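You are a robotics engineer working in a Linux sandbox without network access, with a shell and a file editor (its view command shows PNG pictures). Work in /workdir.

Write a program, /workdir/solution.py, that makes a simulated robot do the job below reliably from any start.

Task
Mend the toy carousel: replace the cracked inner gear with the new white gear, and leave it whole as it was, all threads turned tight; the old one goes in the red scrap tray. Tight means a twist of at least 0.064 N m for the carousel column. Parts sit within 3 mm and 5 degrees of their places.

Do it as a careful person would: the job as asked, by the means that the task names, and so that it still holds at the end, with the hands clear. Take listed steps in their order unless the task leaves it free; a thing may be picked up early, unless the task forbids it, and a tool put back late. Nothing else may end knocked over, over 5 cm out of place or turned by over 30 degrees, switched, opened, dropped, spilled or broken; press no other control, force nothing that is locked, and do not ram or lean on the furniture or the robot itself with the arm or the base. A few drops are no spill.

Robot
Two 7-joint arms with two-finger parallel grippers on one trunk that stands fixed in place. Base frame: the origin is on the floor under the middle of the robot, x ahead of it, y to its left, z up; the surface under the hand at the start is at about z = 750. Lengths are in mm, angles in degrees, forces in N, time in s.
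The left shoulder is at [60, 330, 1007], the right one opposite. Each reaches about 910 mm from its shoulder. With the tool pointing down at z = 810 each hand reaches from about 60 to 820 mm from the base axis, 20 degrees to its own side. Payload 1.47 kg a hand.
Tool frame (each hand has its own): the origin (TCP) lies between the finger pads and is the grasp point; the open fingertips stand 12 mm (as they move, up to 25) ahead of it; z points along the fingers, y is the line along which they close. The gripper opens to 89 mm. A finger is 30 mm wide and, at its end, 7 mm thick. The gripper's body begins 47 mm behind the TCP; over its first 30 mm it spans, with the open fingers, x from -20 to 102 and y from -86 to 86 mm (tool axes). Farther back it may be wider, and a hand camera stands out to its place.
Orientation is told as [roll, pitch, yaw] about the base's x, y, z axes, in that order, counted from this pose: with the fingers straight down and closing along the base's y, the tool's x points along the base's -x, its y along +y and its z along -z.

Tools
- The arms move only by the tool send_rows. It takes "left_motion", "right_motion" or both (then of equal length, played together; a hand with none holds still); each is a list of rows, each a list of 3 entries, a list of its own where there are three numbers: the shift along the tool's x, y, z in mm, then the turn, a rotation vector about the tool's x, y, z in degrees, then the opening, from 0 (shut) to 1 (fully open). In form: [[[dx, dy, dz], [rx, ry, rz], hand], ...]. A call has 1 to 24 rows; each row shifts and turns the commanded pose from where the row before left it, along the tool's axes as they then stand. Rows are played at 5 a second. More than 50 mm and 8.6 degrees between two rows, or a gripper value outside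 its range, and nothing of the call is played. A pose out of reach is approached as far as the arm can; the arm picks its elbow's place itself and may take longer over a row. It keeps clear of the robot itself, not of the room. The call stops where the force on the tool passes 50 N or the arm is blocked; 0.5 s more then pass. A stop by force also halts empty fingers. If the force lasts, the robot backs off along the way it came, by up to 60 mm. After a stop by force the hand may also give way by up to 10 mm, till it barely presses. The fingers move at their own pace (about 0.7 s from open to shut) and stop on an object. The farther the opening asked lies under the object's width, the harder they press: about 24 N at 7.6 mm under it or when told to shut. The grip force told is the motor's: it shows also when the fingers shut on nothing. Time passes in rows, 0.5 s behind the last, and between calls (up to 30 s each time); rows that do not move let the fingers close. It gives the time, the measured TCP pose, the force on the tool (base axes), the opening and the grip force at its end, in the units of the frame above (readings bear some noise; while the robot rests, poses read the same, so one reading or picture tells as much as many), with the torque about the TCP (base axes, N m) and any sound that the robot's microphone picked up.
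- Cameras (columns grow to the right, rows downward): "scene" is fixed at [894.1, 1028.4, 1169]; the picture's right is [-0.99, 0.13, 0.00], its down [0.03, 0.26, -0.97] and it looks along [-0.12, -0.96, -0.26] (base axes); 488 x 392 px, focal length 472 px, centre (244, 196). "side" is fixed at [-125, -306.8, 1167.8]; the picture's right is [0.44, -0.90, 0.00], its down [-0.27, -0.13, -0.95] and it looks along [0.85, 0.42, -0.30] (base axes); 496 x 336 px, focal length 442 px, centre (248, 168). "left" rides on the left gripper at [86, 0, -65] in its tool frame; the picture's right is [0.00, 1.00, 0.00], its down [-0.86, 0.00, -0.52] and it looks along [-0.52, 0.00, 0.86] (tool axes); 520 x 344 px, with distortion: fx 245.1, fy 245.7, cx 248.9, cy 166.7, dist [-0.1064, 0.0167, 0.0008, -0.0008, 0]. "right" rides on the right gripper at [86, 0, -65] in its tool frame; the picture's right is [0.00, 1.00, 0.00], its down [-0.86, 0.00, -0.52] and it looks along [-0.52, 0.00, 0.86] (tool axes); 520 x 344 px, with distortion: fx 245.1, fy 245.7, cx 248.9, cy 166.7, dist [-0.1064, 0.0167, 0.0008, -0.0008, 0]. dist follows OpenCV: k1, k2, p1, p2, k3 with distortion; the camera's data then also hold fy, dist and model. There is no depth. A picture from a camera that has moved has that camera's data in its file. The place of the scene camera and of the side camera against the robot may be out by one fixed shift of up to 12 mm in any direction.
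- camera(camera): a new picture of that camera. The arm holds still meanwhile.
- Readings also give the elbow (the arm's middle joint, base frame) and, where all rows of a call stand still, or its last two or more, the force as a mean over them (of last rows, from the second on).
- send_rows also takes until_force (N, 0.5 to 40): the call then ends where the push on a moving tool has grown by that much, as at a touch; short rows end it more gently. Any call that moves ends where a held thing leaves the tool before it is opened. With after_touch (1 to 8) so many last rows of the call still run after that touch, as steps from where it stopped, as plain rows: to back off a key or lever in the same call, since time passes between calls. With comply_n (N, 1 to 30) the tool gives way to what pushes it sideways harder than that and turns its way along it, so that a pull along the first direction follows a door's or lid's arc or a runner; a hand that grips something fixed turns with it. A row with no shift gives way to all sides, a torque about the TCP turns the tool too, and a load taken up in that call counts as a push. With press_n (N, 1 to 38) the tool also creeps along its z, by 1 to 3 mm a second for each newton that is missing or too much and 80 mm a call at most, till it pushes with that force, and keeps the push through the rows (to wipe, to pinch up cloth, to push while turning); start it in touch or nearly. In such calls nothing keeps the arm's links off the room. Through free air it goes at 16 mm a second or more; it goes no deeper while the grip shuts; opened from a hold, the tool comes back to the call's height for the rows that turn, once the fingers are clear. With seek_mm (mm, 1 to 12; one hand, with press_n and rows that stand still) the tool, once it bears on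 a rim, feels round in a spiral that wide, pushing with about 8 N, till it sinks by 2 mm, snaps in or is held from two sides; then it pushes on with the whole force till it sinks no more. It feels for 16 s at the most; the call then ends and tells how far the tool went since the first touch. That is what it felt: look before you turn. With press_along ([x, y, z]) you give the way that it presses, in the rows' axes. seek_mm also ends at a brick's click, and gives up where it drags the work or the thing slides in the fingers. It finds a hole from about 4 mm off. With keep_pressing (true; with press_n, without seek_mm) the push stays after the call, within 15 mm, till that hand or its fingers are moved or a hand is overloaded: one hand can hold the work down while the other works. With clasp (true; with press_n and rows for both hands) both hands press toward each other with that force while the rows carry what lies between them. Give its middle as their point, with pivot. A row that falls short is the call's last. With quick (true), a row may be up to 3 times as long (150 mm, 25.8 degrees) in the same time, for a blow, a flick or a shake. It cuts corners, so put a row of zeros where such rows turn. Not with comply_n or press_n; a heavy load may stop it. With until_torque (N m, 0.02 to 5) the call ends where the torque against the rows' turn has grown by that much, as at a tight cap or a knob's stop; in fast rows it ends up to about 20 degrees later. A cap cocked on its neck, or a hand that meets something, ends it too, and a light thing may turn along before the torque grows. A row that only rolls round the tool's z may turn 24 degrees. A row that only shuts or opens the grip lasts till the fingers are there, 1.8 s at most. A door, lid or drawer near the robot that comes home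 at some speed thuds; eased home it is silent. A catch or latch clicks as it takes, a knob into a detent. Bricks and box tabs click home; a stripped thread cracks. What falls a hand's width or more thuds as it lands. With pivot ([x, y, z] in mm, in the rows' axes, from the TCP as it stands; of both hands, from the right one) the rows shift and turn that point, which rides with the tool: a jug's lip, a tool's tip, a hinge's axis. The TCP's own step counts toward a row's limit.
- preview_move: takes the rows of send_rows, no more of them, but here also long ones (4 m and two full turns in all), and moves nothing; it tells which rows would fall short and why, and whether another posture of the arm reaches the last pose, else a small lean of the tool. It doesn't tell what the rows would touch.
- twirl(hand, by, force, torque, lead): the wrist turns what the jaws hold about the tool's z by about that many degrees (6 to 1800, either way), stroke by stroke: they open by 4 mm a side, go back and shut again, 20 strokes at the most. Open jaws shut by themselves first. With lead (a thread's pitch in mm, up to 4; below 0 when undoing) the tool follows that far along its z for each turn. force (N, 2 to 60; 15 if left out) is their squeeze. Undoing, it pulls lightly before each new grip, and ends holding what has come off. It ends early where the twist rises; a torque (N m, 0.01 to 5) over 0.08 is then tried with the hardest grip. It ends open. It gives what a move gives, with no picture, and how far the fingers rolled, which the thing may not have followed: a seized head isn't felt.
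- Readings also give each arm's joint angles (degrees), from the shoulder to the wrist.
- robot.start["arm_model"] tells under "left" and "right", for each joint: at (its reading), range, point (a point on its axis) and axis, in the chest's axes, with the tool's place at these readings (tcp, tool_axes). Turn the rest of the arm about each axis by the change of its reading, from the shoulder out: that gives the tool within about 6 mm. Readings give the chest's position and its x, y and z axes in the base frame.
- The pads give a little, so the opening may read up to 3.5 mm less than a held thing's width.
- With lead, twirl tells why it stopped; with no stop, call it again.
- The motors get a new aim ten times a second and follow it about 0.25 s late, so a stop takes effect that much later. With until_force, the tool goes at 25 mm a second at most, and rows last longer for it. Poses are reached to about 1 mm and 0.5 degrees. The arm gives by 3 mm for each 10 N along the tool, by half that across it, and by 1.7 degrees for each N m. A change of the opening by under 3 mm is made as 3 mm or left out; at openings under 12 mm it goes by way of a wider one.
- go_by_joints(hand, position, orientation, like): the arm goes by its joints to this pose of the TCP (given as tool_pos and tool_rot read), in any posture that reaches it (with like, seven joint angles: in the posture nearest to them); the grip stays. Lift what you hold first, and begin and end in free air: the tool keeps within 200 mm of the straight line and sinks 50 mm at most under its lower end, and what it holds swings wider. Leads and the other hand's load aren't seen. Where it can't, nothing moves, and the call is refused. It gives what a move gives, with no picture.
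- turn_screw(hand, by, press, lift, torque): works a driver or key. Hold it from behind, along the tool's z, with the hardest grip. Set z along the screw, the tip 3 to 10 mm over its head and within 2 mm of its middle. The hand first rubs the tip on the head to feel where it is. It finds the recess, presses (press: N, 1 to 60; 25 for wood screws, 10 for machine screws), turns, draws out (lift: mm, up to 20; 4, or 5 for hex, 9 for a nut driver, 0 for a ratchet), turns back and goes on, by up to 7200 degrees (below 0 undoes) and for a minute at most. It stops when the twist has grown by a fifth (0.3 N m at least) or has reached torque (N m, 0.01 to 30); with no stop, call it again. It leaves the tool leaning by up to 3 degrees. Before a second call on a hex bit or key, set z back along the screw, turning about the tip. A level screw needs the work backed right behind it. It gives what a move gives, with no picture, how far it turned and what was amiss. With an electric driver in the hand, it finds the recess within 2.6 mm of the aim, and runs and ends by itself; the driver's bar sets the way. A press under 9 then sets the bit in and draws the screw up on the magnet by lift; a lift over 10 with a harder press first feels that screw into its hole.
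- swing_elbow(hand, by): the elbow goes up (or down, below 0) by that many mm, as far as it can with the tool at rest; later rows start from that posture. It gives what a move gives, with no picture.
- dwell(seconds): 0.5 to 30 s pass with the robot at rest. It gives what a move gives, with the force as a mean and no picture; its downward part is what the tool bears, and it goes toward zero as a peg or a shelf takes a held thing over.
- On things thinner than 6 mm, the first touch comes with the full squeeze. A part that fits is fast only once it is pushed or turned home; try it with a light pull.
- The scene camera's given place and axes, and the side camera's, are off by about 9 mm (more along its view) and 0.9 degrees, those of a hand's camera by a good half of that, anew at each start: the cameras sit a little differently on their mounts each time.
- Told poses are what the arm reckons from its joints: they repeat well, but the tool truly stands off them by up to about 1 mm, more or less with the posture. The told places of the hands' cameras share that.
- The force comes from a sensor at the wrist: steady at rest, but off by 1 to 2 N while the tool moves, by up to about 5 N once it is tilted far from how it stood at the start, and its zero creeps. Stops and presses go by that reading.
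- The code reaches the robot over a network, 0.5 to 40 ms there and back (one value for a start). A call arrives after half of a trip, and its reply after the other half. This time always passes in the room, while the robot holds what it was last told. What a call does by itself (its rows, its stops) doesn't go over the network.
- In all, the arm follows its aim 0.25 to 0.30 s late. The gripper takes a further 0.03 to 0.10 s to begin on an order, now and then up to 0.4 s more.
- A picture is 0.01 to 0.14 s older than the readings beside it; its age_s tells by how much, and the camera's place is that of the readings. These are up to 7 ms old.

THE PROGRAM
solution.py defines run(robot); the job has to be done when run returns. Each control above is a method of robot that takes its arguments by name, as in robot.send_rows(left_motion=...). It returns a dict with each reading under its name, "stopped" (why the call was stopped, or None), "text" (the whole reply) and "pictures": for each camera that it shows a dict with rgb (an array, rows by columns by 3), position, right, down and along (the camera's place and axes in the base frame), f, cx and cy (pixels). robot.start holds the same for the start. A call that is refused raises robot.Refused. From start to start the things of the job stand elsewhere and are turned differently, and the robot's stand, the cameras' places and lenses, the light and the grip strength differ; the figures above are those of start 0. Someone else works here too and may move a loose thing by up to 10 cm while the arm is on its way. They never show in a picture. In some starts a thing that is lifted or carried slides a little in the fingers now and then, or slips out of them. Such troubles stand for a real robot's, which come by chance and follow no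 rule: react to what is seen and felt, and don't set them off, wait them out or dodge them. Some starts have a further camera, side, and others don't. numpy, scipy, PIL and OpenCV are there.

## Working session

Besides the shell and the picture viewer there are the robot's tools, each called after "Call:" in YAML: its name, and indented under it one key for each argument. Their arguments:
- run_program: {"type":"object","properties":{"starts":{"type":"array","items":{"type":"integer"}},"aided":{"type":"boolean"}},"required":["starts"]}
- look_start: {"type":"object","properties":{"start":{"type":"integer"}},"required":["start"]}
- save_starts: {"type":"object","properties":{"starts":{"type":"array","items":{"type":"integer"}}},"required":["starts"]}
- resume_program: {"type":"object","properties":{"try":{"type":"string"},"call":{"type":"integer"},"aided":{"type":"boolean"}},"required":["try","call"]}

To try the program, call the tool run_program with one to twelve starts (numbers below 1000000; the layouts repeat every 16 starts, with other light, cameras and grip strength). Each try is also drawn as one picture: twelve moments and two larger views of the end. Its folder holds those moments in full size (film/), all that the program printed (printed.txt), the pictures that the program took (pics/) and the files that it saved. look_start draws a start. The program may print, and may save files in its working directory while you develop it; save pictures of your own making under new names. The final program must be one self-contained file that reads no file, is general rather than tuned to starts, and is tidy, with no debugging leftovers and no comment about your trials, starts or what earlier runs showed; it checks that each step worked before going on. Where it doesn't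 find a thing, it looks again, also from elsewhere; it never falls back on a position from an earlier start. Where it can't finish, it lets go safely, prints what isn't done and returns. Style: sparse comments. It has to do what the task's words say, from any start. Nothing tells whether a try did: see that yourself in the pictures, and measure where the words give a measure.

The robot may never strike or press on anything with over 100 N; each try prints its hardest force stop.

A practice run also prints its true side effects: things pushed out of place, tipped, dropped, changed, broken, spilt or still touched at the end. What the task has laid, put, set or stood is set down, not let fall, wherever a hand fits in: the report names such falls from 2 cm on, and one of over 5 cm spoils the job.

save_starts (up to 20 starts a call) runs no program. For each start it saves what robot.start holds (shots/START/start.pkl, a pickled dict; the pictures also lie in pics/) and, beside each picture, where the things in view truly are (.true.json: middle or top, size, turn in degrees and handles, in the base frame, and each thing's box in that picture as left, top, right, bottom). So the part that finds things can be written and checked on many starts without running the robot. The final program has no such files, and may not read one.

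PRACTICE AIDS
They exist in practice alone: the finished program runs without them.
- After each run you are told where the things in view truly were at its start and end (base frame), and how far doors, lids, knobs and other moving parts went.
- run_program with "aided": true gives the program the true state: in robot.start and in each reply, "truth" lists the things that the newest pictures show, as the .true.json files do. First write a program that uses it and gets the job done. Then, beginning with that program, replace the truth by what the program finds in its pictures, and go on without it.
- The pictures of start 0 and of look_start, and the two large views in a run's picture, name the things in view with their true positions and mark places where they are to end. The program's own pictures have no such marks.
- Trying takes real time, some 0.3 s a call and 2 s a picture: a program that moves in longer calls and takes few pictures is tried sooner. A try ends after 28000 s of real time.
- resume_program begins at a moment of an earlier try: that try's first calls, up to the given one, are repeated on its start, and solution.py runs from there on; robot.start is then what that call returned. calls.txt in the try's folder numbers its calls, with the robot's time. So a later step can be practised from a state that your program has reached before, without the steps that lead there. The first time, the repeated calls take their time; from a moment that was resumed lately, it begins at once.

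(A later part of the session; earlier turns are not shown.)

```bash
cd /workdir; cat src/e_arm.py src/f_job.py; cat dev/t6.py; cat dev/build.sh; cat dev/vt.py
```

```text
# ---------------------------------------------------------------- an arm

class Mishap(Exception):
    """A step went wrong in a way that a new attempt can mend."""


class Arm:
    """One arm. Its tool is set by a yaw and a tilt; a tilt points the fingers toward the camera's side."""
    STRETCH = 643.0
    TWIST = 110.0

    def __init__(self, robot, name, readings):
        self.robot, self.name, self.readings = robot, name, readings
        self.side = 1 if name == "left" else -1
        self.shoulder = np.add(readings["chest position"], robot.start["arm_model"][name]["point"][0])
        self.mount, self.gains = np.zeros(6), np.ones(3)
        self.asked = self.opening
        self.sync()

    def read(self, what):
        return np.array(self.readings[f"{self.name}_{what}"], float)

    @property
    def tcp(self):
        return self.read("tool_pos")

    @property
    def axes(self):
        return tool_axes(*self.read("tool_rot"))

    @property
    def opening(self):
        return float(self.read("grip_width"))

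    def call(self, control, **arguments):
        reply = getattr(self.robot, control)(**arguments)
        self.readings.update(reply)
        return reply

    def sync(self):
        """Take the measured pose as the one from which the next rows start."""
        self.aim, self.aim_axes = self.tcp, self.axes
        _, self.tilt, yaw = self.read("tool_rot")
        wound = self.outward(self.aim) + self.side * self.read("joint angles")[6]
        self.yaw = wound + wrap(yaw - wound)

    def outward(self, xy):
        """The yaw that has the camera away from the shoulder and the wrist in the middle of its range."""
        return bearing(xy[..., :2] - self.shoulder[:2]) + 180

    def radius(self, xy):
        return norm(xy[..., :2] - self.shoulder[:2])

    def spare(self, tcp, yaw, tilt):
        """How much farther the arm could stretch at this pose."""
        fingers = tool_axes(0, tilt, yaw)[:, 2]
        flange = tcp - 247 * fingers - self.shoulder
        along = flange @ fingers
        return self.STRETCH - np.hypot(along, np.sqrt(norm(flange) ** 2 - along ** 2) - 76)

    def nearest(self, tcp, yaw, tilt):
        """This place, drawn toward the shoulder until it is within reach."""
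        inward = at(heading(self.outward(tcp)), 0)
        for _ in range(8):
            tcp = tcp + inward * max(0, -self.spare(tcp, yaw, tilt))
        return tcp

    def send(self, rows, **options):
        rows = [[list(map(float, shift)), list(map(float, turn)), float(np.clip(self.asked / FULL_OPEN, 0, 1))]
                for shift, turn in rows]
        for first in range(0, len(rows), 24):
            reply = self.call("send_rows", **{f"{self.name}_motion": rows[first:first + 24]}, **options)
            if reply["stopped"]:
                break
        return reply["stopped"]

    def move(self, tcp, yaw=None, tilt=None, step=40, **options):
        """Go in a straight line; gives the reason if it was stopped."""
        yaw = self.yaw if yaw is None else yaw
        tilt = self.tilt if tilt is None else tilt
        count = int(max(1, np.ceil(norm(tcp - self.aim) / step), np.ceil(np.hypot(yaw - self.yaw, tilt - self.tilt) / 7.5)))
        rows, place, axes = [], self.aim, self.aim_axes
        for share in np.arange(1, count + 1) / count:
            next_place = self.aim + share * (tcp - self.aim)
            next_axes = tool_axes(0, self.tilt + share * (tilt - self.tilt), self.yaw + share * (yaw - self.yaw))
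            rows.append(((next_place - place) @ axes, Rotation.from_matrix(axes.T @ next_axes).as_rotvec(degrees=True)))
            place, axes = next_place, next_axes
        stopped = self.send(rows, **options)
        if stopped or norm(self.tcp - tcp) > 4:
            self.sync()
            self.tilt = tilt if abs(self.tilt - tilt) < 1.5 else self.tilt
        else:
            drift = Rotation.from_matrix(axes.T @ self.axes).as_rotvec()
            self.aim, self.aim_axes = tcp + 0.3 * (self.tcp - tcp), axes @ Rotation.from_rotvec(0.3 * drift).as_matrix()
            self.yaw, self.tilt = yaw, tilt
        return stopped

    def roll(self, by, rate=22, **options):
        """Turn about the fingers' own axis, counterclockwise as seen from above."""
        count = int(np.ceil(abs(by) / rate))
        stopped = self.send([((0, 0, 0), (0, 0, -by / count))] * count, **options)
        if stopped or options:
            self.sync()
            self.tilt = 0.0
        else:
            self.aim_axes = self.aim_axes @ Rotation.from_euler("z", -by, degrees=True).as_matrix()
            self.yaw += by
        return stopped

    def rest(self, rows=1, **options):
        return self.send([((0, 0, 0), (0, 0, 0))] * rows, **options)

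    def grip(self, opening):
        self.asked = opening
        self.rest()

    def look(self):
        self.rest()
        picture = self.call("camera", camera=self.name)["pictures"][self.name]
        view = View(picture, self.mount, self.gains)
        view.hide_fingers(self.tcp, self.axes, self.opening)
        return view


def hand_hull(opening):
    """Points on the outside of the hand, in the tool's axes."""
    side = opening / 2
    points = [(x, sign * y, z) for sign in (-1, 1)
              for half, y, z in ((15, side + 8, 24), (15, side + 14, 0), (20, side + 22, -20), (22, side + 45, -47),
                                 (40, 60, -75), (40, 30, -75)) for x in (-half, 0, half)]
    points += [(x, y, -47) for x in (65, 102) for y in (-25, 0, 25)]
    return np.vstack([points] + [circle(48, z, np.arange(0, 360, 30.0)) for z in (-100, -130, -165, -200)]
                     + [circle(55, -247, np.arange(0, 360, 30.0)) - (76, 0, 0)])


# ---------------------------------------------------------------- the job

TRAY = Part("scrap tray", (Ring("red", 72, 0, 18),))
DISH = Part("spares dish", (Ring("blue", 72, 0, 18),))
OUTER_PARTS = (CANOPY, COLUMN, PLATFORM, COVER, WHEEL)
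GEARS = (OLD_GEAR, NEW_GEAR)
# the room that the hand needs around a small part
ELBOW_ROOM = {COLUMN: 55, WHEEL: 40, NEW_GEAR: 45, OLD_GEAR: 45, BASE: 82}


@dataclass
class Load:
    """A held part: its foot and axes in the tool's axes, and the tilt at which it is upright."""
    part: Part
    foot: np.ndarray
    axes: np.ndarray
    tilt: float


class Job:
    def __init__(self, robot):
        readings = dict(robot.start)
        self.arms = [Arm(robot, name, readings) for name in ("left", "right")]
        self.start_views = [View(picture) for picture in robot.start["pictures"].values()]
        self.arm = self.main = self.arms[0]
        self.table = TABLE
        self.pose = {}
        self.built = [BASE, OLD_GEAR, WHEEL, COVER, PLATFORM, COLUMN, CANOPY]
        self.load = None
        self.map = None
        self.blocked = []

    # ------------------------------------------------------------ moving about

    def stow(self, arm):
        place = at(arm.shoulder[:2] + 300 * heading(30 * arm.side), 1120)
        arm.move(arm.nearest(at(arm.aim, max(arm.aim[2], 1040)), arm.yaw, arm.tilt))
        arm.asked = FULL_OPEN
        arm.move(place, arm.outward(place), 0)

    def use(self, arm):
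        if arm is not self.arm:
            self.stow(self.arm)
            self.arm = arm

    def obstacles(self, but=None):
        """Middle, radius and top of all that is known to stand on the table."""
        held = self.load.part if self.load else None
        things = [(pose[:2], ring.outer, pose[2] + ring.high) for part, pose in self.pose.items()
                  if part not in (but, held) for ring in part.shape]
        if PLATFORM in self.pose and PLATFORM not in (but, held):
            things.append((self.pose[PLATFORM][:2], HORSE_RADIUS + 8, self.pose[PLATFORM][2] + HORSE_HEIGHT))
        return things

    def clearance(self, tcp, yaw, tilt, part):
        hull = hand_hull(part.width + 20) @ tool_axes(0, tilt, yaw).T + tcp
        return min(np.maximum(norm(hull[:, :2] - xy) - radius, hull[:, 2] - top).min()
                   for xy, radius, top in self.obstacles(but=part))

    def cruise_height(self, start, end):
        """The lowest height for the TCP at which hand and load pass over everything on the way."""
        way = np.linspace(start[:2], end[:2], 30)
        things = self.obstacles()
        if self.map is not None:
            things += [(xy, 0, self.table + 100) for xy in self.map.clutter[::5]]
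        xy, radius, top = (np.array(column) for column in zip(*things))
        gap = norm(xy[:, None] - way).min(1) - radius
        hang, wide = (self.load.part.grip + 8, self.load.part.radius + 12) if self.load else (34, 0)
        return max(top[gap < wide].max(initial=self.table + 10) + hang, top[gap < 70].max(initial=0) + 34,
                   top[gap < 130].max(initial=0) - 20)

    def go(self, tcp, yaw=None, tilt=None, step=40):
        stopped = self.arm.move(tcp, yaw, tilt, step)
        self.check_load()
        if stopped or norm(self.arm.tcp - tcp) > 12:
            raise Mishap(f"the hand did not get where it was sent ({stopped or 'out of reach'})")

    def travel(self, tcp, yaw, tilt):
        """Up, across and down to this pose, or as near to it as the arm reaches."""
        arm = self.arm
        tcp = arm.nearest(tcp, yaw, tilt)
        height = max(self.cruise_height(arm.aim, tcp), tcp[2])
        if height > arm.aim[2] + 1:
            self.go(arm.nearest(at(arm.aim, height), arm.yaw, arm.tilt))
        if abs(yaw - arm.yaw) > 70 and abs(arm.tilt) < 1 and not self.load:
            arm.roll(np.clip(yaw - arm.outward(tcp), -Arm.TWIST, Arm.TWIST) + arm.outward(arm.aim) - arm.yaw + 0.01)
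        self.go(arm.nearest(at(tcp, height), yaw, tilt), yaw, tilt, 30 if self.load else 45)
        if height > tcp[2] + 1:
            self.go(tcp, step=25)

    def lower(self, z, step=3):
        """Down until something is touched; tells whether it was."""
        stopped = self.arm.move(at(self.arm.aim, z), step=step, until_force=3)
        self.check_load()
        return bool(stopped)

    def settle(self, point, goal, tilt):
        """Bring this point of the tool over the goal, by the measured pose."""
        arm = self.arm
        for _ in range(3):
            if norm((arm.tcp + arm.axes @ point)[:2] - goal[:2]) < 0.35:
                break
            yaw = arm.yaw
            arm.sync()
            self.go(at(goal[:2] - (tool_axes(0, tilt, yaw) @ point)[:2], arm.tcp[2]), yaw, tilt)

    # ------------------------------------------------------------ getting to know the place

    def overlook(self, xy, z=1150):
        """Look straight down on a place from high up."""
        arm = self.arm
        place = at(arm.shoulder[:2] - heading(arm.outward(xy)) * np.clip(arm.radius(xy) - 40, 380, 640), z)
        if self.pose:
            self.travel(place, arm.outward(place), 31)
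        else:
            self.go(place, arm.outward(place), 31)
        return self.look()

    def look(self):
        view = self.arm.look()
        if self.load:
            self.check_load()
        return view

    def sweep(self, xy):
        arm = self.arm
        radius = np.clip(arm.radius(xy), 460, 640)
        for turn in np.degrees(250 / radius) * np.array([0, -1, 1]):
            yield self.overlook(arm.shoulder[:2] - radius * heading(arm.outward(xy) + turn))

    def find_carousel(self):
        guess, strength = find_canopy(self.start_views)
        for arm in self.arms:
            self.stow(arm)
        places = [guess] * int(strength > 0.2) + [np.array([550.0, y]) for y in (150, 500, -200, -500)]
        for place in places:
            self.use(min(self.arms, key=lambda arm: arm.radius(place)))
            view = self.overlook(place)
            pose, score = spot(view, CANOPY.shape, upright(find_canopy([view])[0], TABLE + CANOPY.seat), 24, LOOSE)
            if score > 0.5:
                self.pose[CANOPY] = upright(pose, TABLE + CANOPY.seat, pose[3])
                self.main = min(self.arms, key=lambda arm: arm.radius(pose))
                return
        raise Stuck("the carousel was not found")

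    def calibrate(self, arm):
        """Look at the canopy from all sides to learn how this hand's camera sits; gives the views."""
        self.use(arm)
        for _ in range(3):
            xy, views, poses = self.pose[CANOPY][:2], [], []
            for view in self.calibration_views(xy):
                pose, score = spot(view, CANOPY.shape, self.pose[CANOPY], 120 if not views else 24, LOOSE)
                views.append(view)
                poses.append(pose if score > 0.5 else None)
                if score > 0.5:
                    self.pose[CANOPY] = upright(pose, self.pose[CANOPY][2], pose[3])
            good = [(view, pose) for view, pose in zip(views, poses) if pose is not None]
            if len(good) < 5 or poses[-1] is None:
                pose, score = spot(self.overlook(xy), CANOPY.shape, self.pose[CANOPY], 200)
                if score > 0.5:
                    self.pose[CANOPY] = pose
                continue
            mount, pose, error = calibrate(*zip(*good))
            if error < 0.6:
                arm.mount, arm.gains = mount, white_balance([view for view, _ in good], pose)
                for view in views:
                    view.aim(arm.mount).tint(arm.gains)
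                return views, pose
        raise Stuck("the hand camera could not be calibrated")

    def calibration_views(self, xy):
        arm = self.arm
        yield from self.sweep(xy)
        for twist, tilt, z in ((-100, 0, 1020), (0, 30, 1030), (100, 0, 1020), (0, 0, 1012)):
            xy = self.pose[CANOPY][:2]
            yaw = arm.outward(xy) + twist
            self.travel(at(xy, z), yaw, tilt)
            yield self.look()

    def survey(self):
        self.find_carousel()
        views, pose = self.calibrate(self.main)
        self.table = pose[2] - CANOPY.seat
        for part in self.built:
            self.pose[part] = upright(pose, self.table + part.seat, pose[3])
        for view in views:
            view.hide(np.vstack([circle(r, self.table + z, np.arange(0, 360, 10.0))
                                 for r, z in ((73, 0), (83, 75), (83, 172), (14, 225))]) + at(pose, 0))
        self.map = TableMap(views, pose[:2])
        for tray, paint in ((TRAY, "red"), (DISH, "blue")):
            self.find_tray(tray, paint, views)
        self.pose[NEW_GEAR] = upright(self.pose[DISH], self.table + 4)
        self.map.measure([(self.pose[part][:2], 85) for part in (BASE, TRAY, DISH)])
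        helper = min(self.arms, key=lambda arm: arm.radius(self.pose[DISH]))
        self.fetcher = self.main
        if helper is not self.main and self.main.radius(self.pose[DISH]) > 800:
            self.calibrate(helper)
            self.fetcher = helper
            self.use(self.main)

    def find_tray(self, tray, paint, views):
        centre = self.pose[BASE][:2]
        for place in (None, *(centre + 300 * heading(self.arm.outward(centre) + turn) for turn in (90, 180, 270, 0))):
< truncated lines 339-430 >
...t_in else 30
        options = []
        for tilt in range(0, 61 if not built_in else 26 if part is CANOPY else 1, 5):
            for turn in turns:
                tcp = grip_point(part, pose, outward + turn, tilt)
                if abs(turn) <= Arm.TWIST and arm.spare(tcp + (0, 0, rise), outward + turn, tilt) > 0:
                    tight = max(0, 14 - self.clearance(tcp, outward + turn, tilt, part))
                    options.append((100 * (tilt > 0) + tilt + abs(turn) / 10 + 12 * tight, tcp, outward + turn, tilt))
        if not options:
            raise Stuck(f"the {part.name} is out of reach")
        return min(options, key=lambda option: option[0])[1:]

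    def hover(self, part):
        """Bring the open hand over the part, wherever it now is, and measure it."""
        for _ in range(5):
            tcp, yaw, tilt = self.stance(part)
            self.arm.asked = part.width + 20
            self.travel(tcp + (0, 0, 50), yaw, tilt)
            if not self.see(self.look(), part, 24):
                self.search(part)
                continue
            again, yaw_again, tilt_again = self.stance(part)
            if norm(again - tcp) < 10 and abs(yaw_again - yaw) < 6 and tilt_again == tilt:
                return again, yaw_again, tilt
        raise Mishap(f"the {part.name} could not be approached")

    # ------------------------------------------------------------ gripping and setting down

    def holds(self, part):
        return abs(self.arm.opening - part.width) < 3.5 and self.arm.read("finger_force") > 4

    def load_pose(self):
        arm, load = self.arm, self.load
        turns = Rotation.from_matrix(arm.axes @ load.axes).as_euler("zxy", degrees=True)
        return np.r_[arm.tcp + arm.axes @ load.foot, turns]

    def check_load(self):
        if self.load and not self.holds(self.load.part):
            part, pose = self.load.part, self.load_pose()
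            self.load = None
            self.pose[part] = upright(pose, self.table, pose[3])
            raise Mishap(f"the {part.name} slipped out of the fingers")

    def grasp(self, part):
        arm = self.arm
        tcp, yaw, tilt = self.hover(part)
        self.go(arm.nearest(at(tcp, arm.aim[2]), yaw, tilt), yaw, tilt)
        if arm.move(tcp, step=5, until_force=4) and arm.tcp[2] > tcp[2] + 2:
            raise Mishap(f"the fingers met something on their way to the {part.name}")
        before = self.pose[part].copy()
        if not self.see(self.look(), part, 8) or norm(self.pose[part][:2] - before[:2]) > 6:
            raise Mishap(f"the {part.name} is no longer between the fingers")
        self.settle(np.zeros(3), grip_point(part, self.pose[part], yaw, tilt), tilt)
        arm.grip(part.width - 12)
        if not self.holds(part):
            raise Mishap(f"the fingers did not close on the {part.name}")
        self.take_up(part, tilt)

    def take_up(self, part, tilt):
        arm, pose = self.arm, self.pose[part]
        foot = (pose[:3] - arm.tcp) @ arm.axes * (1, 0, 1)
        self.load = Load(part, foot, arm.axes.T @ pose_axes(pose), tilt)

    def carry(self, foot, yaw):
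        self.travel(foot - tool_axes(0, self.load.tilt, yaw) @ self.load.foot, yaw, self.load.tilt)

    def release(self):
        part, pose = self.load.part, self.load_pose()
        self.load = None
        self.pose[part] = upright(pose, pose[2], pose[3])
        self.arm.grip(part.width + 18)

    def withdraw(self, by=50):
        arm = self.arm
        self.go(arm.aim + (0, 0, min(by, 25)))
        self.go(arm.nearest(arm.aim + (0, 0, by - 25), arm.yaw, arm.tilt))

    def choose_spot(self, part):
        """A free place for this part that leaves room for those still to come."""
        waiting = [part] + [p for p in self.built if p in OUTER_PARTS and p is not part]
        waiting += [NEW_GEAR] * (part is not NEW_GEAR and NEW_GEAR not in self.built)
        cells, room, own = (a[::2, ::2].reshape((-1,) + a.shape[2:]) for a in (self.map.cells, self.map.room, self.map.own_top))
        radius = self.main.radius(cells)
        usable = (room > 30) & (radius > 280) & (radius < 700)
        cells, room, own = cells[usable], room[usable], own[usable]
        taken = [(pose[:2], ELBOW_ROOM.get(other, other.radius)) for other, pose in self.pose.items()
                 if other is not part and (other is BASE or other not in self.built)] + self.blocked
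        gaps = np.min([norm(cells - xy) - size for xy, size in taken], axis=0)
        cost = 0.04 * norm(cells - self.pose[BASE][:2]) + 12 * ~own
        random, plans = np.random.default_rng(0), []
        for _ in range(150):
            left, spots, worth = gaps, {}, 0.0
            for other in sorted(waiting, key=lambda p: -p.radius + random.normal(0, 25)):
                size = ELBOW_ROOM.get(other, other.radius)
                margin = np.minimum(left - size, room - max(other.radius, 40))
                value = np.minimum(margin, 45) + 4 * np.minimum(margin, 10) - cost
                if other is NEW_GEAR:
                    value = value - np.maximum(self.fetcher.radius(cells) - 740, 0)
                pull = (cells @ random.normal(0, 0.06, 2)) + random.normal(0, 0.08) * norm(cells - self.pose[BASE][:2])
                best = (value + pull).argmax()
                spots[other], worth = (cells[best], margin[best]), worth + value[best]
                left = np.minimum(left, norm(cells - cells[best]) - size)
            plans.append((worth, spots))
        xy, margin = max(plans, key=lambda plan: plan[0])[1][part]
        if margin < -10:
            raise Stuck(f"there is no room to set the {part.name} down")
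        return xy

    def clear_yaw(self, foot, turns):
        """Of these turns from outward, the yaw at which the loaded hand has most room at this place."""
        def flaw(turn):
            yaw = self.arm.outward(foot) + turn
            tcp = foot - tool_axes(0, self.load.tilt, yaw) @ self.load.foot
            return (abs(turn) / 10 + max(0, 14 - self.clearance(tcp, yaw, self.load.tilt, self.load.part))
                    + 10 * max(0, -self.arm.spare(tcp + (0, 0, 30), yaw, self.load.tilt)))
        return self.arm.outward(foot) + min(turns, key=flaw)

    def set_down(self):
        """Stand the load on a free place of the table."""
        part = self.load.part
        for _ in range(3):
            foot = at(self.choose_spot(part), self.table)
            self.carry(foot + (0, 0, 22), self.clear_yaw(foot, (0, -20, 20, -45, 45, -90, 90)))
            if self.touch_down(self.table) and abs(self.load_pose()[2] - self.table) < 8:
                self.release()
                self.pose[part][2] = self.table
                self.withdraw()
                if not self.see(self.look(), part, 24):
                    raise Mishap(f"the {part.name} does not stand where it was set down")
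                return
            self.blocked.append((foot[:2], 0.6 * part.radius))
            self.withdraw()
        raise Stuck(f"the {part.name} could not be set down")

    def touch_down(self, level):
        """Lower the load until it rests; tells whether it does."""
        for _ in range(2):
            touched = self.lower(self.arm.tcp[2] - (self.load_pose()[2] - level) - 6)
            if not touched or self.load_pose()[2] < level + 2:
                break
        return touched

    # ------------------------------------------------------------ taking apart

    def lift_off(self, part):
        self.grasp(part)
        if part in self.built:
            if part is COLUMN:
                self.unscrew()
            arm = self.arm
            self.go(arm.aim + (0, 0, self.table + part.entry + 8 - self.load_pose()[2]), step=12)
            self.built.remove(part)
        else:
            self.go(self.arm.aim + (0, 0, 25), step=12)

    def remove(self, part):
        if part in self.built:
            self.lift_off(part)
            self.set_down()
        else:
            self.hover(part)

    def scrap(self, part):
        self.lift_off(part)
        arm = self.arm
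        for _ in range(4):
            tray = self.pose[TRAY][:2]
            foot = at(tray, self.table + 4)
            yaw = arm.outward(foot)
            tcp = foot + (0, 0, part.grip)
            tilt = next((t for t in range(0, 50, 5) if arm.spare(tcp + (0, 0, 50), yaw, t) > 0), 50)
            self.travel(tcp + (0, 0, 90), yaw, tilt)
            if not self.see_tray(self.look()):
                self.find_tray(TRAY, "red", [self.overlook(tray)])
            if norm(self.pose[TRAY][:2] - tray) > 12:
                continue
            self.go(at(self.pose[TRAY], self.table + 30) - tool_axes(0, tilt, yaw) @ self.load.foot, step=25)
            touched = self.touch_down(self.table + 4)
            if touched and self.load_pose()[2] < self.table + 10 + part.radius * np.sin(np.radians(tilt)):
                self.release()
                self.pose[part][2] = self.table + 4
                self.withdraw(90)
                view = self.look()
                if self.see_tray(view) and self.see(view, part, 24) and norm(self.pose[part][:2] - self.pose[TRAY][:2]) < 40:
                    return
                raise Mishap("the cracked gear is not in the tray")
            self.withdraw()
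        raise Mishap("the cracked gear could not be set in the tray")

    def see_tray(self, view):
        found = [xy for xy in TableMap([view], self.pose[TRAY][:2], 220).trays("red")]
        if found:
            self.pose[TRAY] = upright(found[0], self.table)
        return bool(found)

    # ------------------------------------------------------------ the thread

    def regrip(self, turn):
        """Let go of the column, turn the hand to this twist and grip it again on its axis."""
        arm = self.arm
        self.release()
        arm.roll(arm.outward(arm.aim) + turn - arm.yaw + 0.01)
        if not self.see(self.look(), COLUMN, 8):
            raise Mishap("the column is no longer between the fingers")
        self.settle(np.zeros(3), self.pose[COLUMN], 0)
        arm.grip(COLUMN.width - 12)
        if not self.holds(COLUMN):
            raise Mishap("the fingers did not close on the column")
        self.take_up(COLUMN, 0)

    def unscrew(self):
        arm = self.arm
        for stroke in range(9):
            if stroke:
                self.regrip(-Arm.TWIST)
            arm.roll(arm.outward(arm.aim) + Arm.TWIST - arm.yaw)
        self.regrip(0)

    def tighten(self):
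        pass

    # ------------------------------------------------------------ putting together

    def fetch(self, part):
        """Take a loose part with the fingers straight down, first bringing it nearer if need be."""
        for _ in range(3):
            self.use(self.fetcher if part is NEW_GEAR and self.main.radius(self.pose[part]) > 800 else self.main)
            self.lift_off(part)
            if self.arm is self.main and self.load.tilt == 0:
                return
            self.set_down()
        raise Mishap(f"the {part.name} could not be brought within reach")

    def fit(self, part):
        self.fetch(part)

    def insist(self, step, part):
        for _ in range(6):
            try:
                return step(part)
            except Mishap as mishap:
                problem = mishap
                print(f"{mishap}; trying again")
                self.back_off()
        raise Stuck(problem)

    def back_off(self):
        self.arm.sync()
        if self.load:
            self.withdraw()
            self.set_down()
        else:
            self.arm.grip(max(self.arm.asked, self.arm.opening + 18))
            self.withdraw()

    def mend(self):
        self.survey()
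        for part in OUTER_PARTS:
            self.insist(self.remove, part)
        self.insist(self.scrap, OLD_GEAR)
        for part in (NEW_GEAR,) + OUTER_PARTS[::-1]:
            self.insist(self.fit, part)
        self.stow(self.arm)


def grip_point(part, pose, yaw, tilt):
    """The TCP that has the pads on the part's axis, their lowest corner as low as when upright."""
    angle = np.radians(tilt)
    pads = pose[:3] + (0, 0, part.grip - 24 + 12 * np.cos(angle) + 15 * np.sin(angle))
    return pads - 12 * tool_axes(0, tilt, yaw)[:, 2]


def run(robot):
    job = Job(robot)
    try:
        job.mend()
    except (Stuck, Mishap) as problem:
        print(f"Not finished: {problem}")
from vt import *
import pickle,types
D=pickle.load(open('dev/cal.pkl','rb')); ims=[]
for s,(d,K,G,pose) in D.items():
    st=pickle.load(open(f'shots/{s}/start.pkl','rb')); j=Job(types.SimpleNamespace(start=st))
    fs=[f for f in sorted(glob.glob(f'runs/{d}_start{s}/pics/*.png')) if '/000_' not in f][:7]
    vs=[]
    for f in fs:
        p=geo.load(f); v=View(p,K,G); v.hide_fingers(*tool_of(p),88.7); vs.append(v)
    j.find_carousel=lambda:None; j.main=j.arm=min(j.arms,key=lambda a:a.radius(pose)); j.calibrate=lambda a:(vs,pose); j.use=lambda a:None
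    j.survey(); t=time.time(); m=j.map
    seen=[m.seen(v,v.rgb,750) for v in vs[4:]]
    im=sum(a*c[...,None] for a,c in seen)/(sum(c for a,c in seen)+1e-3)[...,None]
    im[m.room>0]=im[m.room>0]*.6+[0,50,0]; im=im.astype(np.uint8).copy()
    ij=lambda xy:tuple(np.round((xy[:2]-m.cells[0,0])/4).astype(int)[::-1])
    for c in m.clutter[::3]: im[ij(c)[::-1]]=(255,0,0)
    o=[]
    for part in OUTER_PARTS+(NEW_GEAR,):
        if part is NEW_GEAR: j.arm=j.fetcher
        tcp,yaw,tilt=j.stance(part); o.append((tilt,round(j.clearance(tcp,yaw,tilt,part))))
        if part in j.built: j.built.remove(part)
        xy=j.choose_spot(part); j.pose[part]=upright(xy,750)
        cv2.circle(im,ij(xy),int(part.radius/4),(255,255,255),1)
    print(s,j.main.name,j.fetcher.name,o,round(time.time()-t,1))
    ims.append(cv2.resize(im[::-1,::-1],None,fx=1.7,fy=1.7))
mont(ims,4)
cd /workdir; cat src/*.py > dev/core.py
import sys; sys.path.insert(0,'/workdir/dev')
from core import *
import geo, glob, time
from PIL import Image
np.set_printoptions(precision=2,suppress=True,linewidth=170)
CAMR=np.array([[0,1,0],[-.857,0,-.515],[-.515,0,.857]]).T
def tool_of(p):
    A=np.array([p[k] for k in('right','down','along')]).T@np.linalg.inv(CAMR)
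    return p['position']-A@[86,0,-65],A
def draw(v,items,sc=2,box=None):
    im=(255*(v.rgb/255)**.75).astype(np.uint8); im[v.clear<.5]=im[v.clear<.5]//2+[60,0,60]
    im=cv2.resize(im,None,fx=sc,fy=sc,interpolation=cv2.INTER_CUBIC)
    for shape,pose in items:
        o=outline_in(v,shape,pose)
        for u in v.project(placed(o.points,pose)): cv2.circle(im,tuple(np.round(((u+.5)*sc-.5)*16).astype(int)),14,(255,0,255),-1,cv2.LINE_AA,4)
    if box: im=im[box[1]*sc:box[3]*sc,box[0]*sc:box[2]*sc]
    return im
def mont(ims,cols,f='/workdir/dev/v.png'):
    h=max(i.shape[0] for i in ims); w=max(i.shape[1] for i in ims)
    M=np.zeros((h*((len(ims)+cols-1)//cols),w*cols,3),np.uint8)
    for k,i in enumerate(ims): M[k//cols*h:k//cols*h+i.shape[0],k%cols*w:k%cols*w+i.shape[1]]=i
    Image.fromarray(M).save(f)
```

```bash
cd /workdir; sed -n 198,300p src/f_job.py; cat dev/lib.py | head -80; cat dev/mk.sh; cat dev/geo.py
```

```text
            self.fetcher = helper
            self.use(self.main)

    def find_tray(self, tray, paint, views):
        centre = self.pose[BASE][:2]
        for place in (None, *(centre + 300 * heading(self.arm.outward(centre) + turn) for turn in (90, 180, 270, 0))):
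            if place is not None:
                views = [self.overlook(place)]
            found = TableMap(views, centre).trays(paint)
            if found:
                self.pose[tray] = upright(found[0], self.table)
                return
        raise Stuck(f"the {tray.name} was not found")

    # ------------------------------------------------------------ finding parts

    def guide(self):
        """The topmost part that is centred on the spindle."""
        return [part for part in self.built if part not in GEARS][-1]

    def shape_of(self, part):
        if part is BASE:
            return BASE.shape + (MOTOR,)
        if part in self.built and part in (COLUMN, WHEEL):
            under = PLATFORM if part is COLUMN else BASE
            return part.shape + lifted(under, under.seat - part.seat)
        return part.shape

    def see(self, view, part, radius):
        """Find the part in this view near its last known place, and note where it is."""
        if part in GEARS and part in self.built:
            if not self.see(view, BASE, radius):
                return False
            pose, score = spot(view, part.shape, self.pose[part], 2)
            if score > 0.3 and norm(pose[:2] - self.pose[part][:2]) < 2.5:
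                self.pose[part] = pose
            return True
        shape = BASE.shape if part is BASE else self.shape_of(part)
        pose, score = spot(view, shape, self.pose[part], radius)
        if score < 0.4:
            return False
        if part is BASE:
            pose = self.with_base_yaw(view, pose)
        if part is PLATFORM or part is COLUMN and part in self.built:
            platform = upright(pose, pose[2] - (0 if part is PLATFORM else COLUMN.seat - PLATFORM.seat))
            yaw, plain = horse_yaw(view, platform)
            if plain > 0.05:
                self.pose[PLATFORM][3] += wrap(yaw - self.pose[PLATFORM][3], 90)
                pose[3] = self.pose[part][3]
        self.note(part, pose)
        return True

    def with_base_yaw(self, view, pose):
        """The base's yaw is the bearing of the gear's pin; the motor's pinion beside it shows it."""
        shape = (MOTOR,) + (lifted(OLD_GEAR, OLD_GEAR.seat, PIN_RADIUS) if OLD_GEAR in self.built else ())
        scores = []
        for yaw in np.arange(0, 360, 2.5):
            turned = upright(pose, pose[2], yaw)
            scores.append(likeness(view, outline_in(view, shape, turned), turned, np.zeros((1, 2)), 2.0)[0])
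        if max(scores) < 0.3:
            return pose
        return refine(view, BASE.shape + shape, upright(pose, pose[2], 2.5 * np.argmax(scores)))[0]

    def note(self, part, pose):
        self.pose[part] = pose
        if part in self.built:
            for other in self.built:
                self.pose[other][:2] = pose[:2]
                if other in GEARS:
                    self.pose[other][:2] += PIN_RADIUS * heading(self.pose[BASE][3])

    def search(self, part):
        """Look for a part that is not where it was, from high up and then from the sides."""
        target = self.guide() if part in self.built else part
        last = self.pose[target].copy()
        for count, view in enumerate(self.sweep(last[:2])):
            for other, pose in self.pose.items():
                if other not in (target, TRAY, DISH) and not (target in self.built and other in self.built):
                    view.hide_part(other, pose)
            for z in [last[2]] + [self.table] * (target not in self.built and last[2] > self.table + 2):
                self.pose[target] = upright(last, z, last[3])
                if self.see(view, target, 300 if count else 170):
                    return
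        self.pose[target] = last
        raise Stuck(f"the {part.name} was not found")

    def stance(self, part):
        """The TCP, yaw and tilt for gripping the part where it stands."""
        arm, pose = self.arm, self.pose[part]
        outward = arm.outward(pose)
        built_in = part in self.built
        if part is PLATFORM:
            turns = [wrap(pose[3] + 45 + k - outward) for k in range(0, 360, 90)]
        elif part in GEARS and built_in:
            turns = [wrap(self.pose[BASE][3] + k - outward) for k in (0, 180)]
        else:
            turns = [0, -20, 20, -45, 45, -90, 90]
        rise = part.entry - part.seat + 8 if built_in else 30
        options = []
        for tilt in range(0, 61 if not built_in else 26 if part is CANOPY else 1, 5):
            for turn in turns:
                tcp = grip_point(part, pose, outward + turn, tilt)
                if abs(turn) <= Arm.TWIST and arm.spare(tcp + (0, 0, rise), outward + turn, tilt) > 0:
import numpy as np, cv2
from scipy.spatial.transform import Rotation as Rot

R0 = np.diag([-1.0, 1.0, -1.0])
def ori(roll=0, pitch=0, yaw=0):
    return Rot.from_euler('xyz', [roll, pitch, yaw], degrees=True).as_matrix() @ R0
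def wrap(a, period=360.0):
    return (a + period / 2) % period - period / 2
def at(c, h): return np.array([c[0], c[1], h], float)

class Hand:
    def __init__(s, bot, name):
        s.b, s.n = bot, name
        s.side = 1 if name == 'left' else -1
        s.sh = np.array([60, 330 * s.side, 1007.])
        s.g = min(1.0, s.get('grip_width') / 88.7)
        if s.get('finger_force') > 5: s.g = max(0, s.g - 0.12)
        s.sync()
    def get(s, k): return s.b.last[s.n + '_' + k]
    @property
    def p(s): return np.array(s.get('tool_pos'), float)
    @property
    def R(s): return ori(*s.get('tool_rot'))
    def out(s, p): return np.degrees(np.arctan2(p[1] - s.sh[1], p[0] - s.sh[0])) + 180
    def sync(s):
        s.ap, s.aR = s.p, s.R
        _, s.tilt, yaw = s.get('tool_rot')
        guess = s.out(s.p) + s.side * s.get('joint angles')[6]
        s.yaw = guess + wrap(yaw - guess)
    def rows(s, p, yaw, tilt, g, step, turn):
        n = int(max(1, np.ceil(np.linalg.norm(p - s.ap) / step), np.ceil((np.hypot(yaw - s.yaw, tilt - s.tilt) + .5) / turn)))
        out = []; q, Q = s.ap, s.aR
        for i in range(1, n + 1):
            t = i / n
            q1 = s.ap + (p - s.ap) * t
            Q1 = ori(0, s.tilt + (tilt - s.tilt) * t, s.yaw + (yaw - s.yaw) * t)
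            out.append([(Q.T @ (q1 - q)).tolist(), Rot.from_matrix(Q.T @ Q1).as_rotvec(degrees=True).tolist(), float(g)])
            q, Q = q1, Q1
        return out
    def send(s, rows, **k):
        for i in range(0, len(rows), 24):
            r = s.b.call('send_rows', **{s.n + '_motion': rows[i:i + 24]}, **k)
            s.g = rows[i:i+24][-1][2]
            if r['stopped']: break
        return r
    def go(s, p, yaw=None, tilt=None, g=None, step=45, turn=8, quiet=False, **k):
        p = np.array(p, float)
        yaw = s.yaw if yaw is None else yaw; tilt = s.tilt if tilt is None else tilt
        r = s.send(s.rows(p, yaw, tilt, s.g if g is None else g, step, turn), **k)
        if r['stopped'] or np.linalg.norm(s.p - p) > 4 or 'press_n' in k or 'comply_n' in k:
            t = tilt
            s.sync()
            if abs(s.tilt - t) < 1.5: s.tilt = t
        else:
            s.ap, s.aR, s.yaw, s.tilt = p, ori(0, tilt, yaw), yaw, tilt
            s.ap = s.ap + 0.3 * (s.p - s.ap)
            s.aR = s.aR @ Rot.from_rotvec(0.3 * Rot.from_matrix(s.aR.T @ s.R).as_rotvec()).as_matrix()
        if not quiet: print('go', np.round(p, 1), s.state(), (r['stopped'] or '')[:60])
        return r
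    def roll(s, by, dz=0, rate=22, **k):
        n = int(np.ceil(abs(by) / rate))
        r = s.send([[[0, 0, -dz / n], [0, 0, -by / n], s.g]] * n, **k)
        if r['stopped'] or 'press_n' in k or 'comply_n' in k: s.sync(); s.tilt = 0
        else:
            s.ap = s.ap - s.aR[:, 2] * dz; s.aR = s.aR @ Rot.from_euler('z', -by, degrees=True).as_matrix(); s.yaw += by
        print('roll', by, s.state(), (r['stopped'] or '')[:90])
        return r
    def grip(s, w, n=1):
        r = s.send([[[0,0,0],[0,0,0],max(0, min(1, w / 88.7))]]*n)
        print('grip', w, s.state(), r['stopped'] or '')
        return r
    def state(s):
        return ' '.join(f"{a}{s.get(k)}".replace(', ', ',') for a, k in (('p','tool_pos'),('r','tool_rot'),('F','force'),('T','ft_torque'),('w','grip_width'),('f','finger_force')))
    def pic(s):
        return s.b.call('camera', camera=s.n)['pictures'][s.n]

class Bot:
    def __init__(s, robot):
        s.robot = robot; s.last = dict(robot.start); s.truth = {}
        s.note(robot.start)
#!/bin/bash
cat /workdir/dev/lib.py /workdir/dev/$1.py > /workdir/solution.py
import numpy as np, cv2, json, pickle, glob
from PIL import Image
def load(f):
    d=json.load(open(f.replace('.png','.json')))
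    d={k:(np.array(v) if isinstance(v,list) else v) for k,v in d.items()}
    d['rgb']=np.array(Image.open(f).convert('RGB'))
    return d
def proj(p,P):
    D=np.asarray(P,float)-p['position']
    z=D@p['along']; x=D@p['right']/z; y=D@p['down']/z
    bad=z<=1
    if 'dist' in p:
        k1,k2,p1,p2,k3=p['dist']; r=x*x+y*y; s=1+k1*r+k2*r*r
        bad=bad|(r>3)
        x,y=x*s+2*p1*x*y+p2*(r+2*x*x), y*s+p1*(r+2*y*y)+2*p2*x*y
    u=np.where(bad,-1e4,p['cx']+p['f']*x); v=np.where(bad,-1e4,p['cy']+p.get('fy',p['f'])*y)
    return np.stack([u,v],-1)
def ray(p,uv):
    uv=np.asarray(uv,float).reshape(-1,1,2)
    K=np.array([[p['f'],0,p['cx']],[0,p.get('fy',p['f']),p['cy']],[0,0,1]])
    n=cv2.undistortPointsIter(uv,K,np.array(p.get('dist',np.zeros(5)),float),None,None,(3,30,1e-6)).reshape(-1,2)
    return n[:,:1]*p['right']+n[:,1:]*p['down']+p['along']
def back(p,uv,z):
    d=ray(p,uv); return p['position']+d*((z-p['position'][2])/d[:,2:])
def top(p,c,z,half,res):
    t=np.arange(half,-half-1e-6,-res)
    X,Y=np.meshgrid(c[0]+t,c[1]+t,indexing='ij')
    uv=proj(p,np.stack([X,Y,np.full_like(X,z)],-1)).astype(np.float32)
    return cv2.remap(p['rgb'],uv[...,0],uv[...,1],cv2.INTER_CUBIC)
def truth(s):
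    T={}
    for f in glob.glob(f'shots/{s}/pics/*.true.json'):
        for t in json.load(open(f))['things']: T[t['name']]=t
    return T
```

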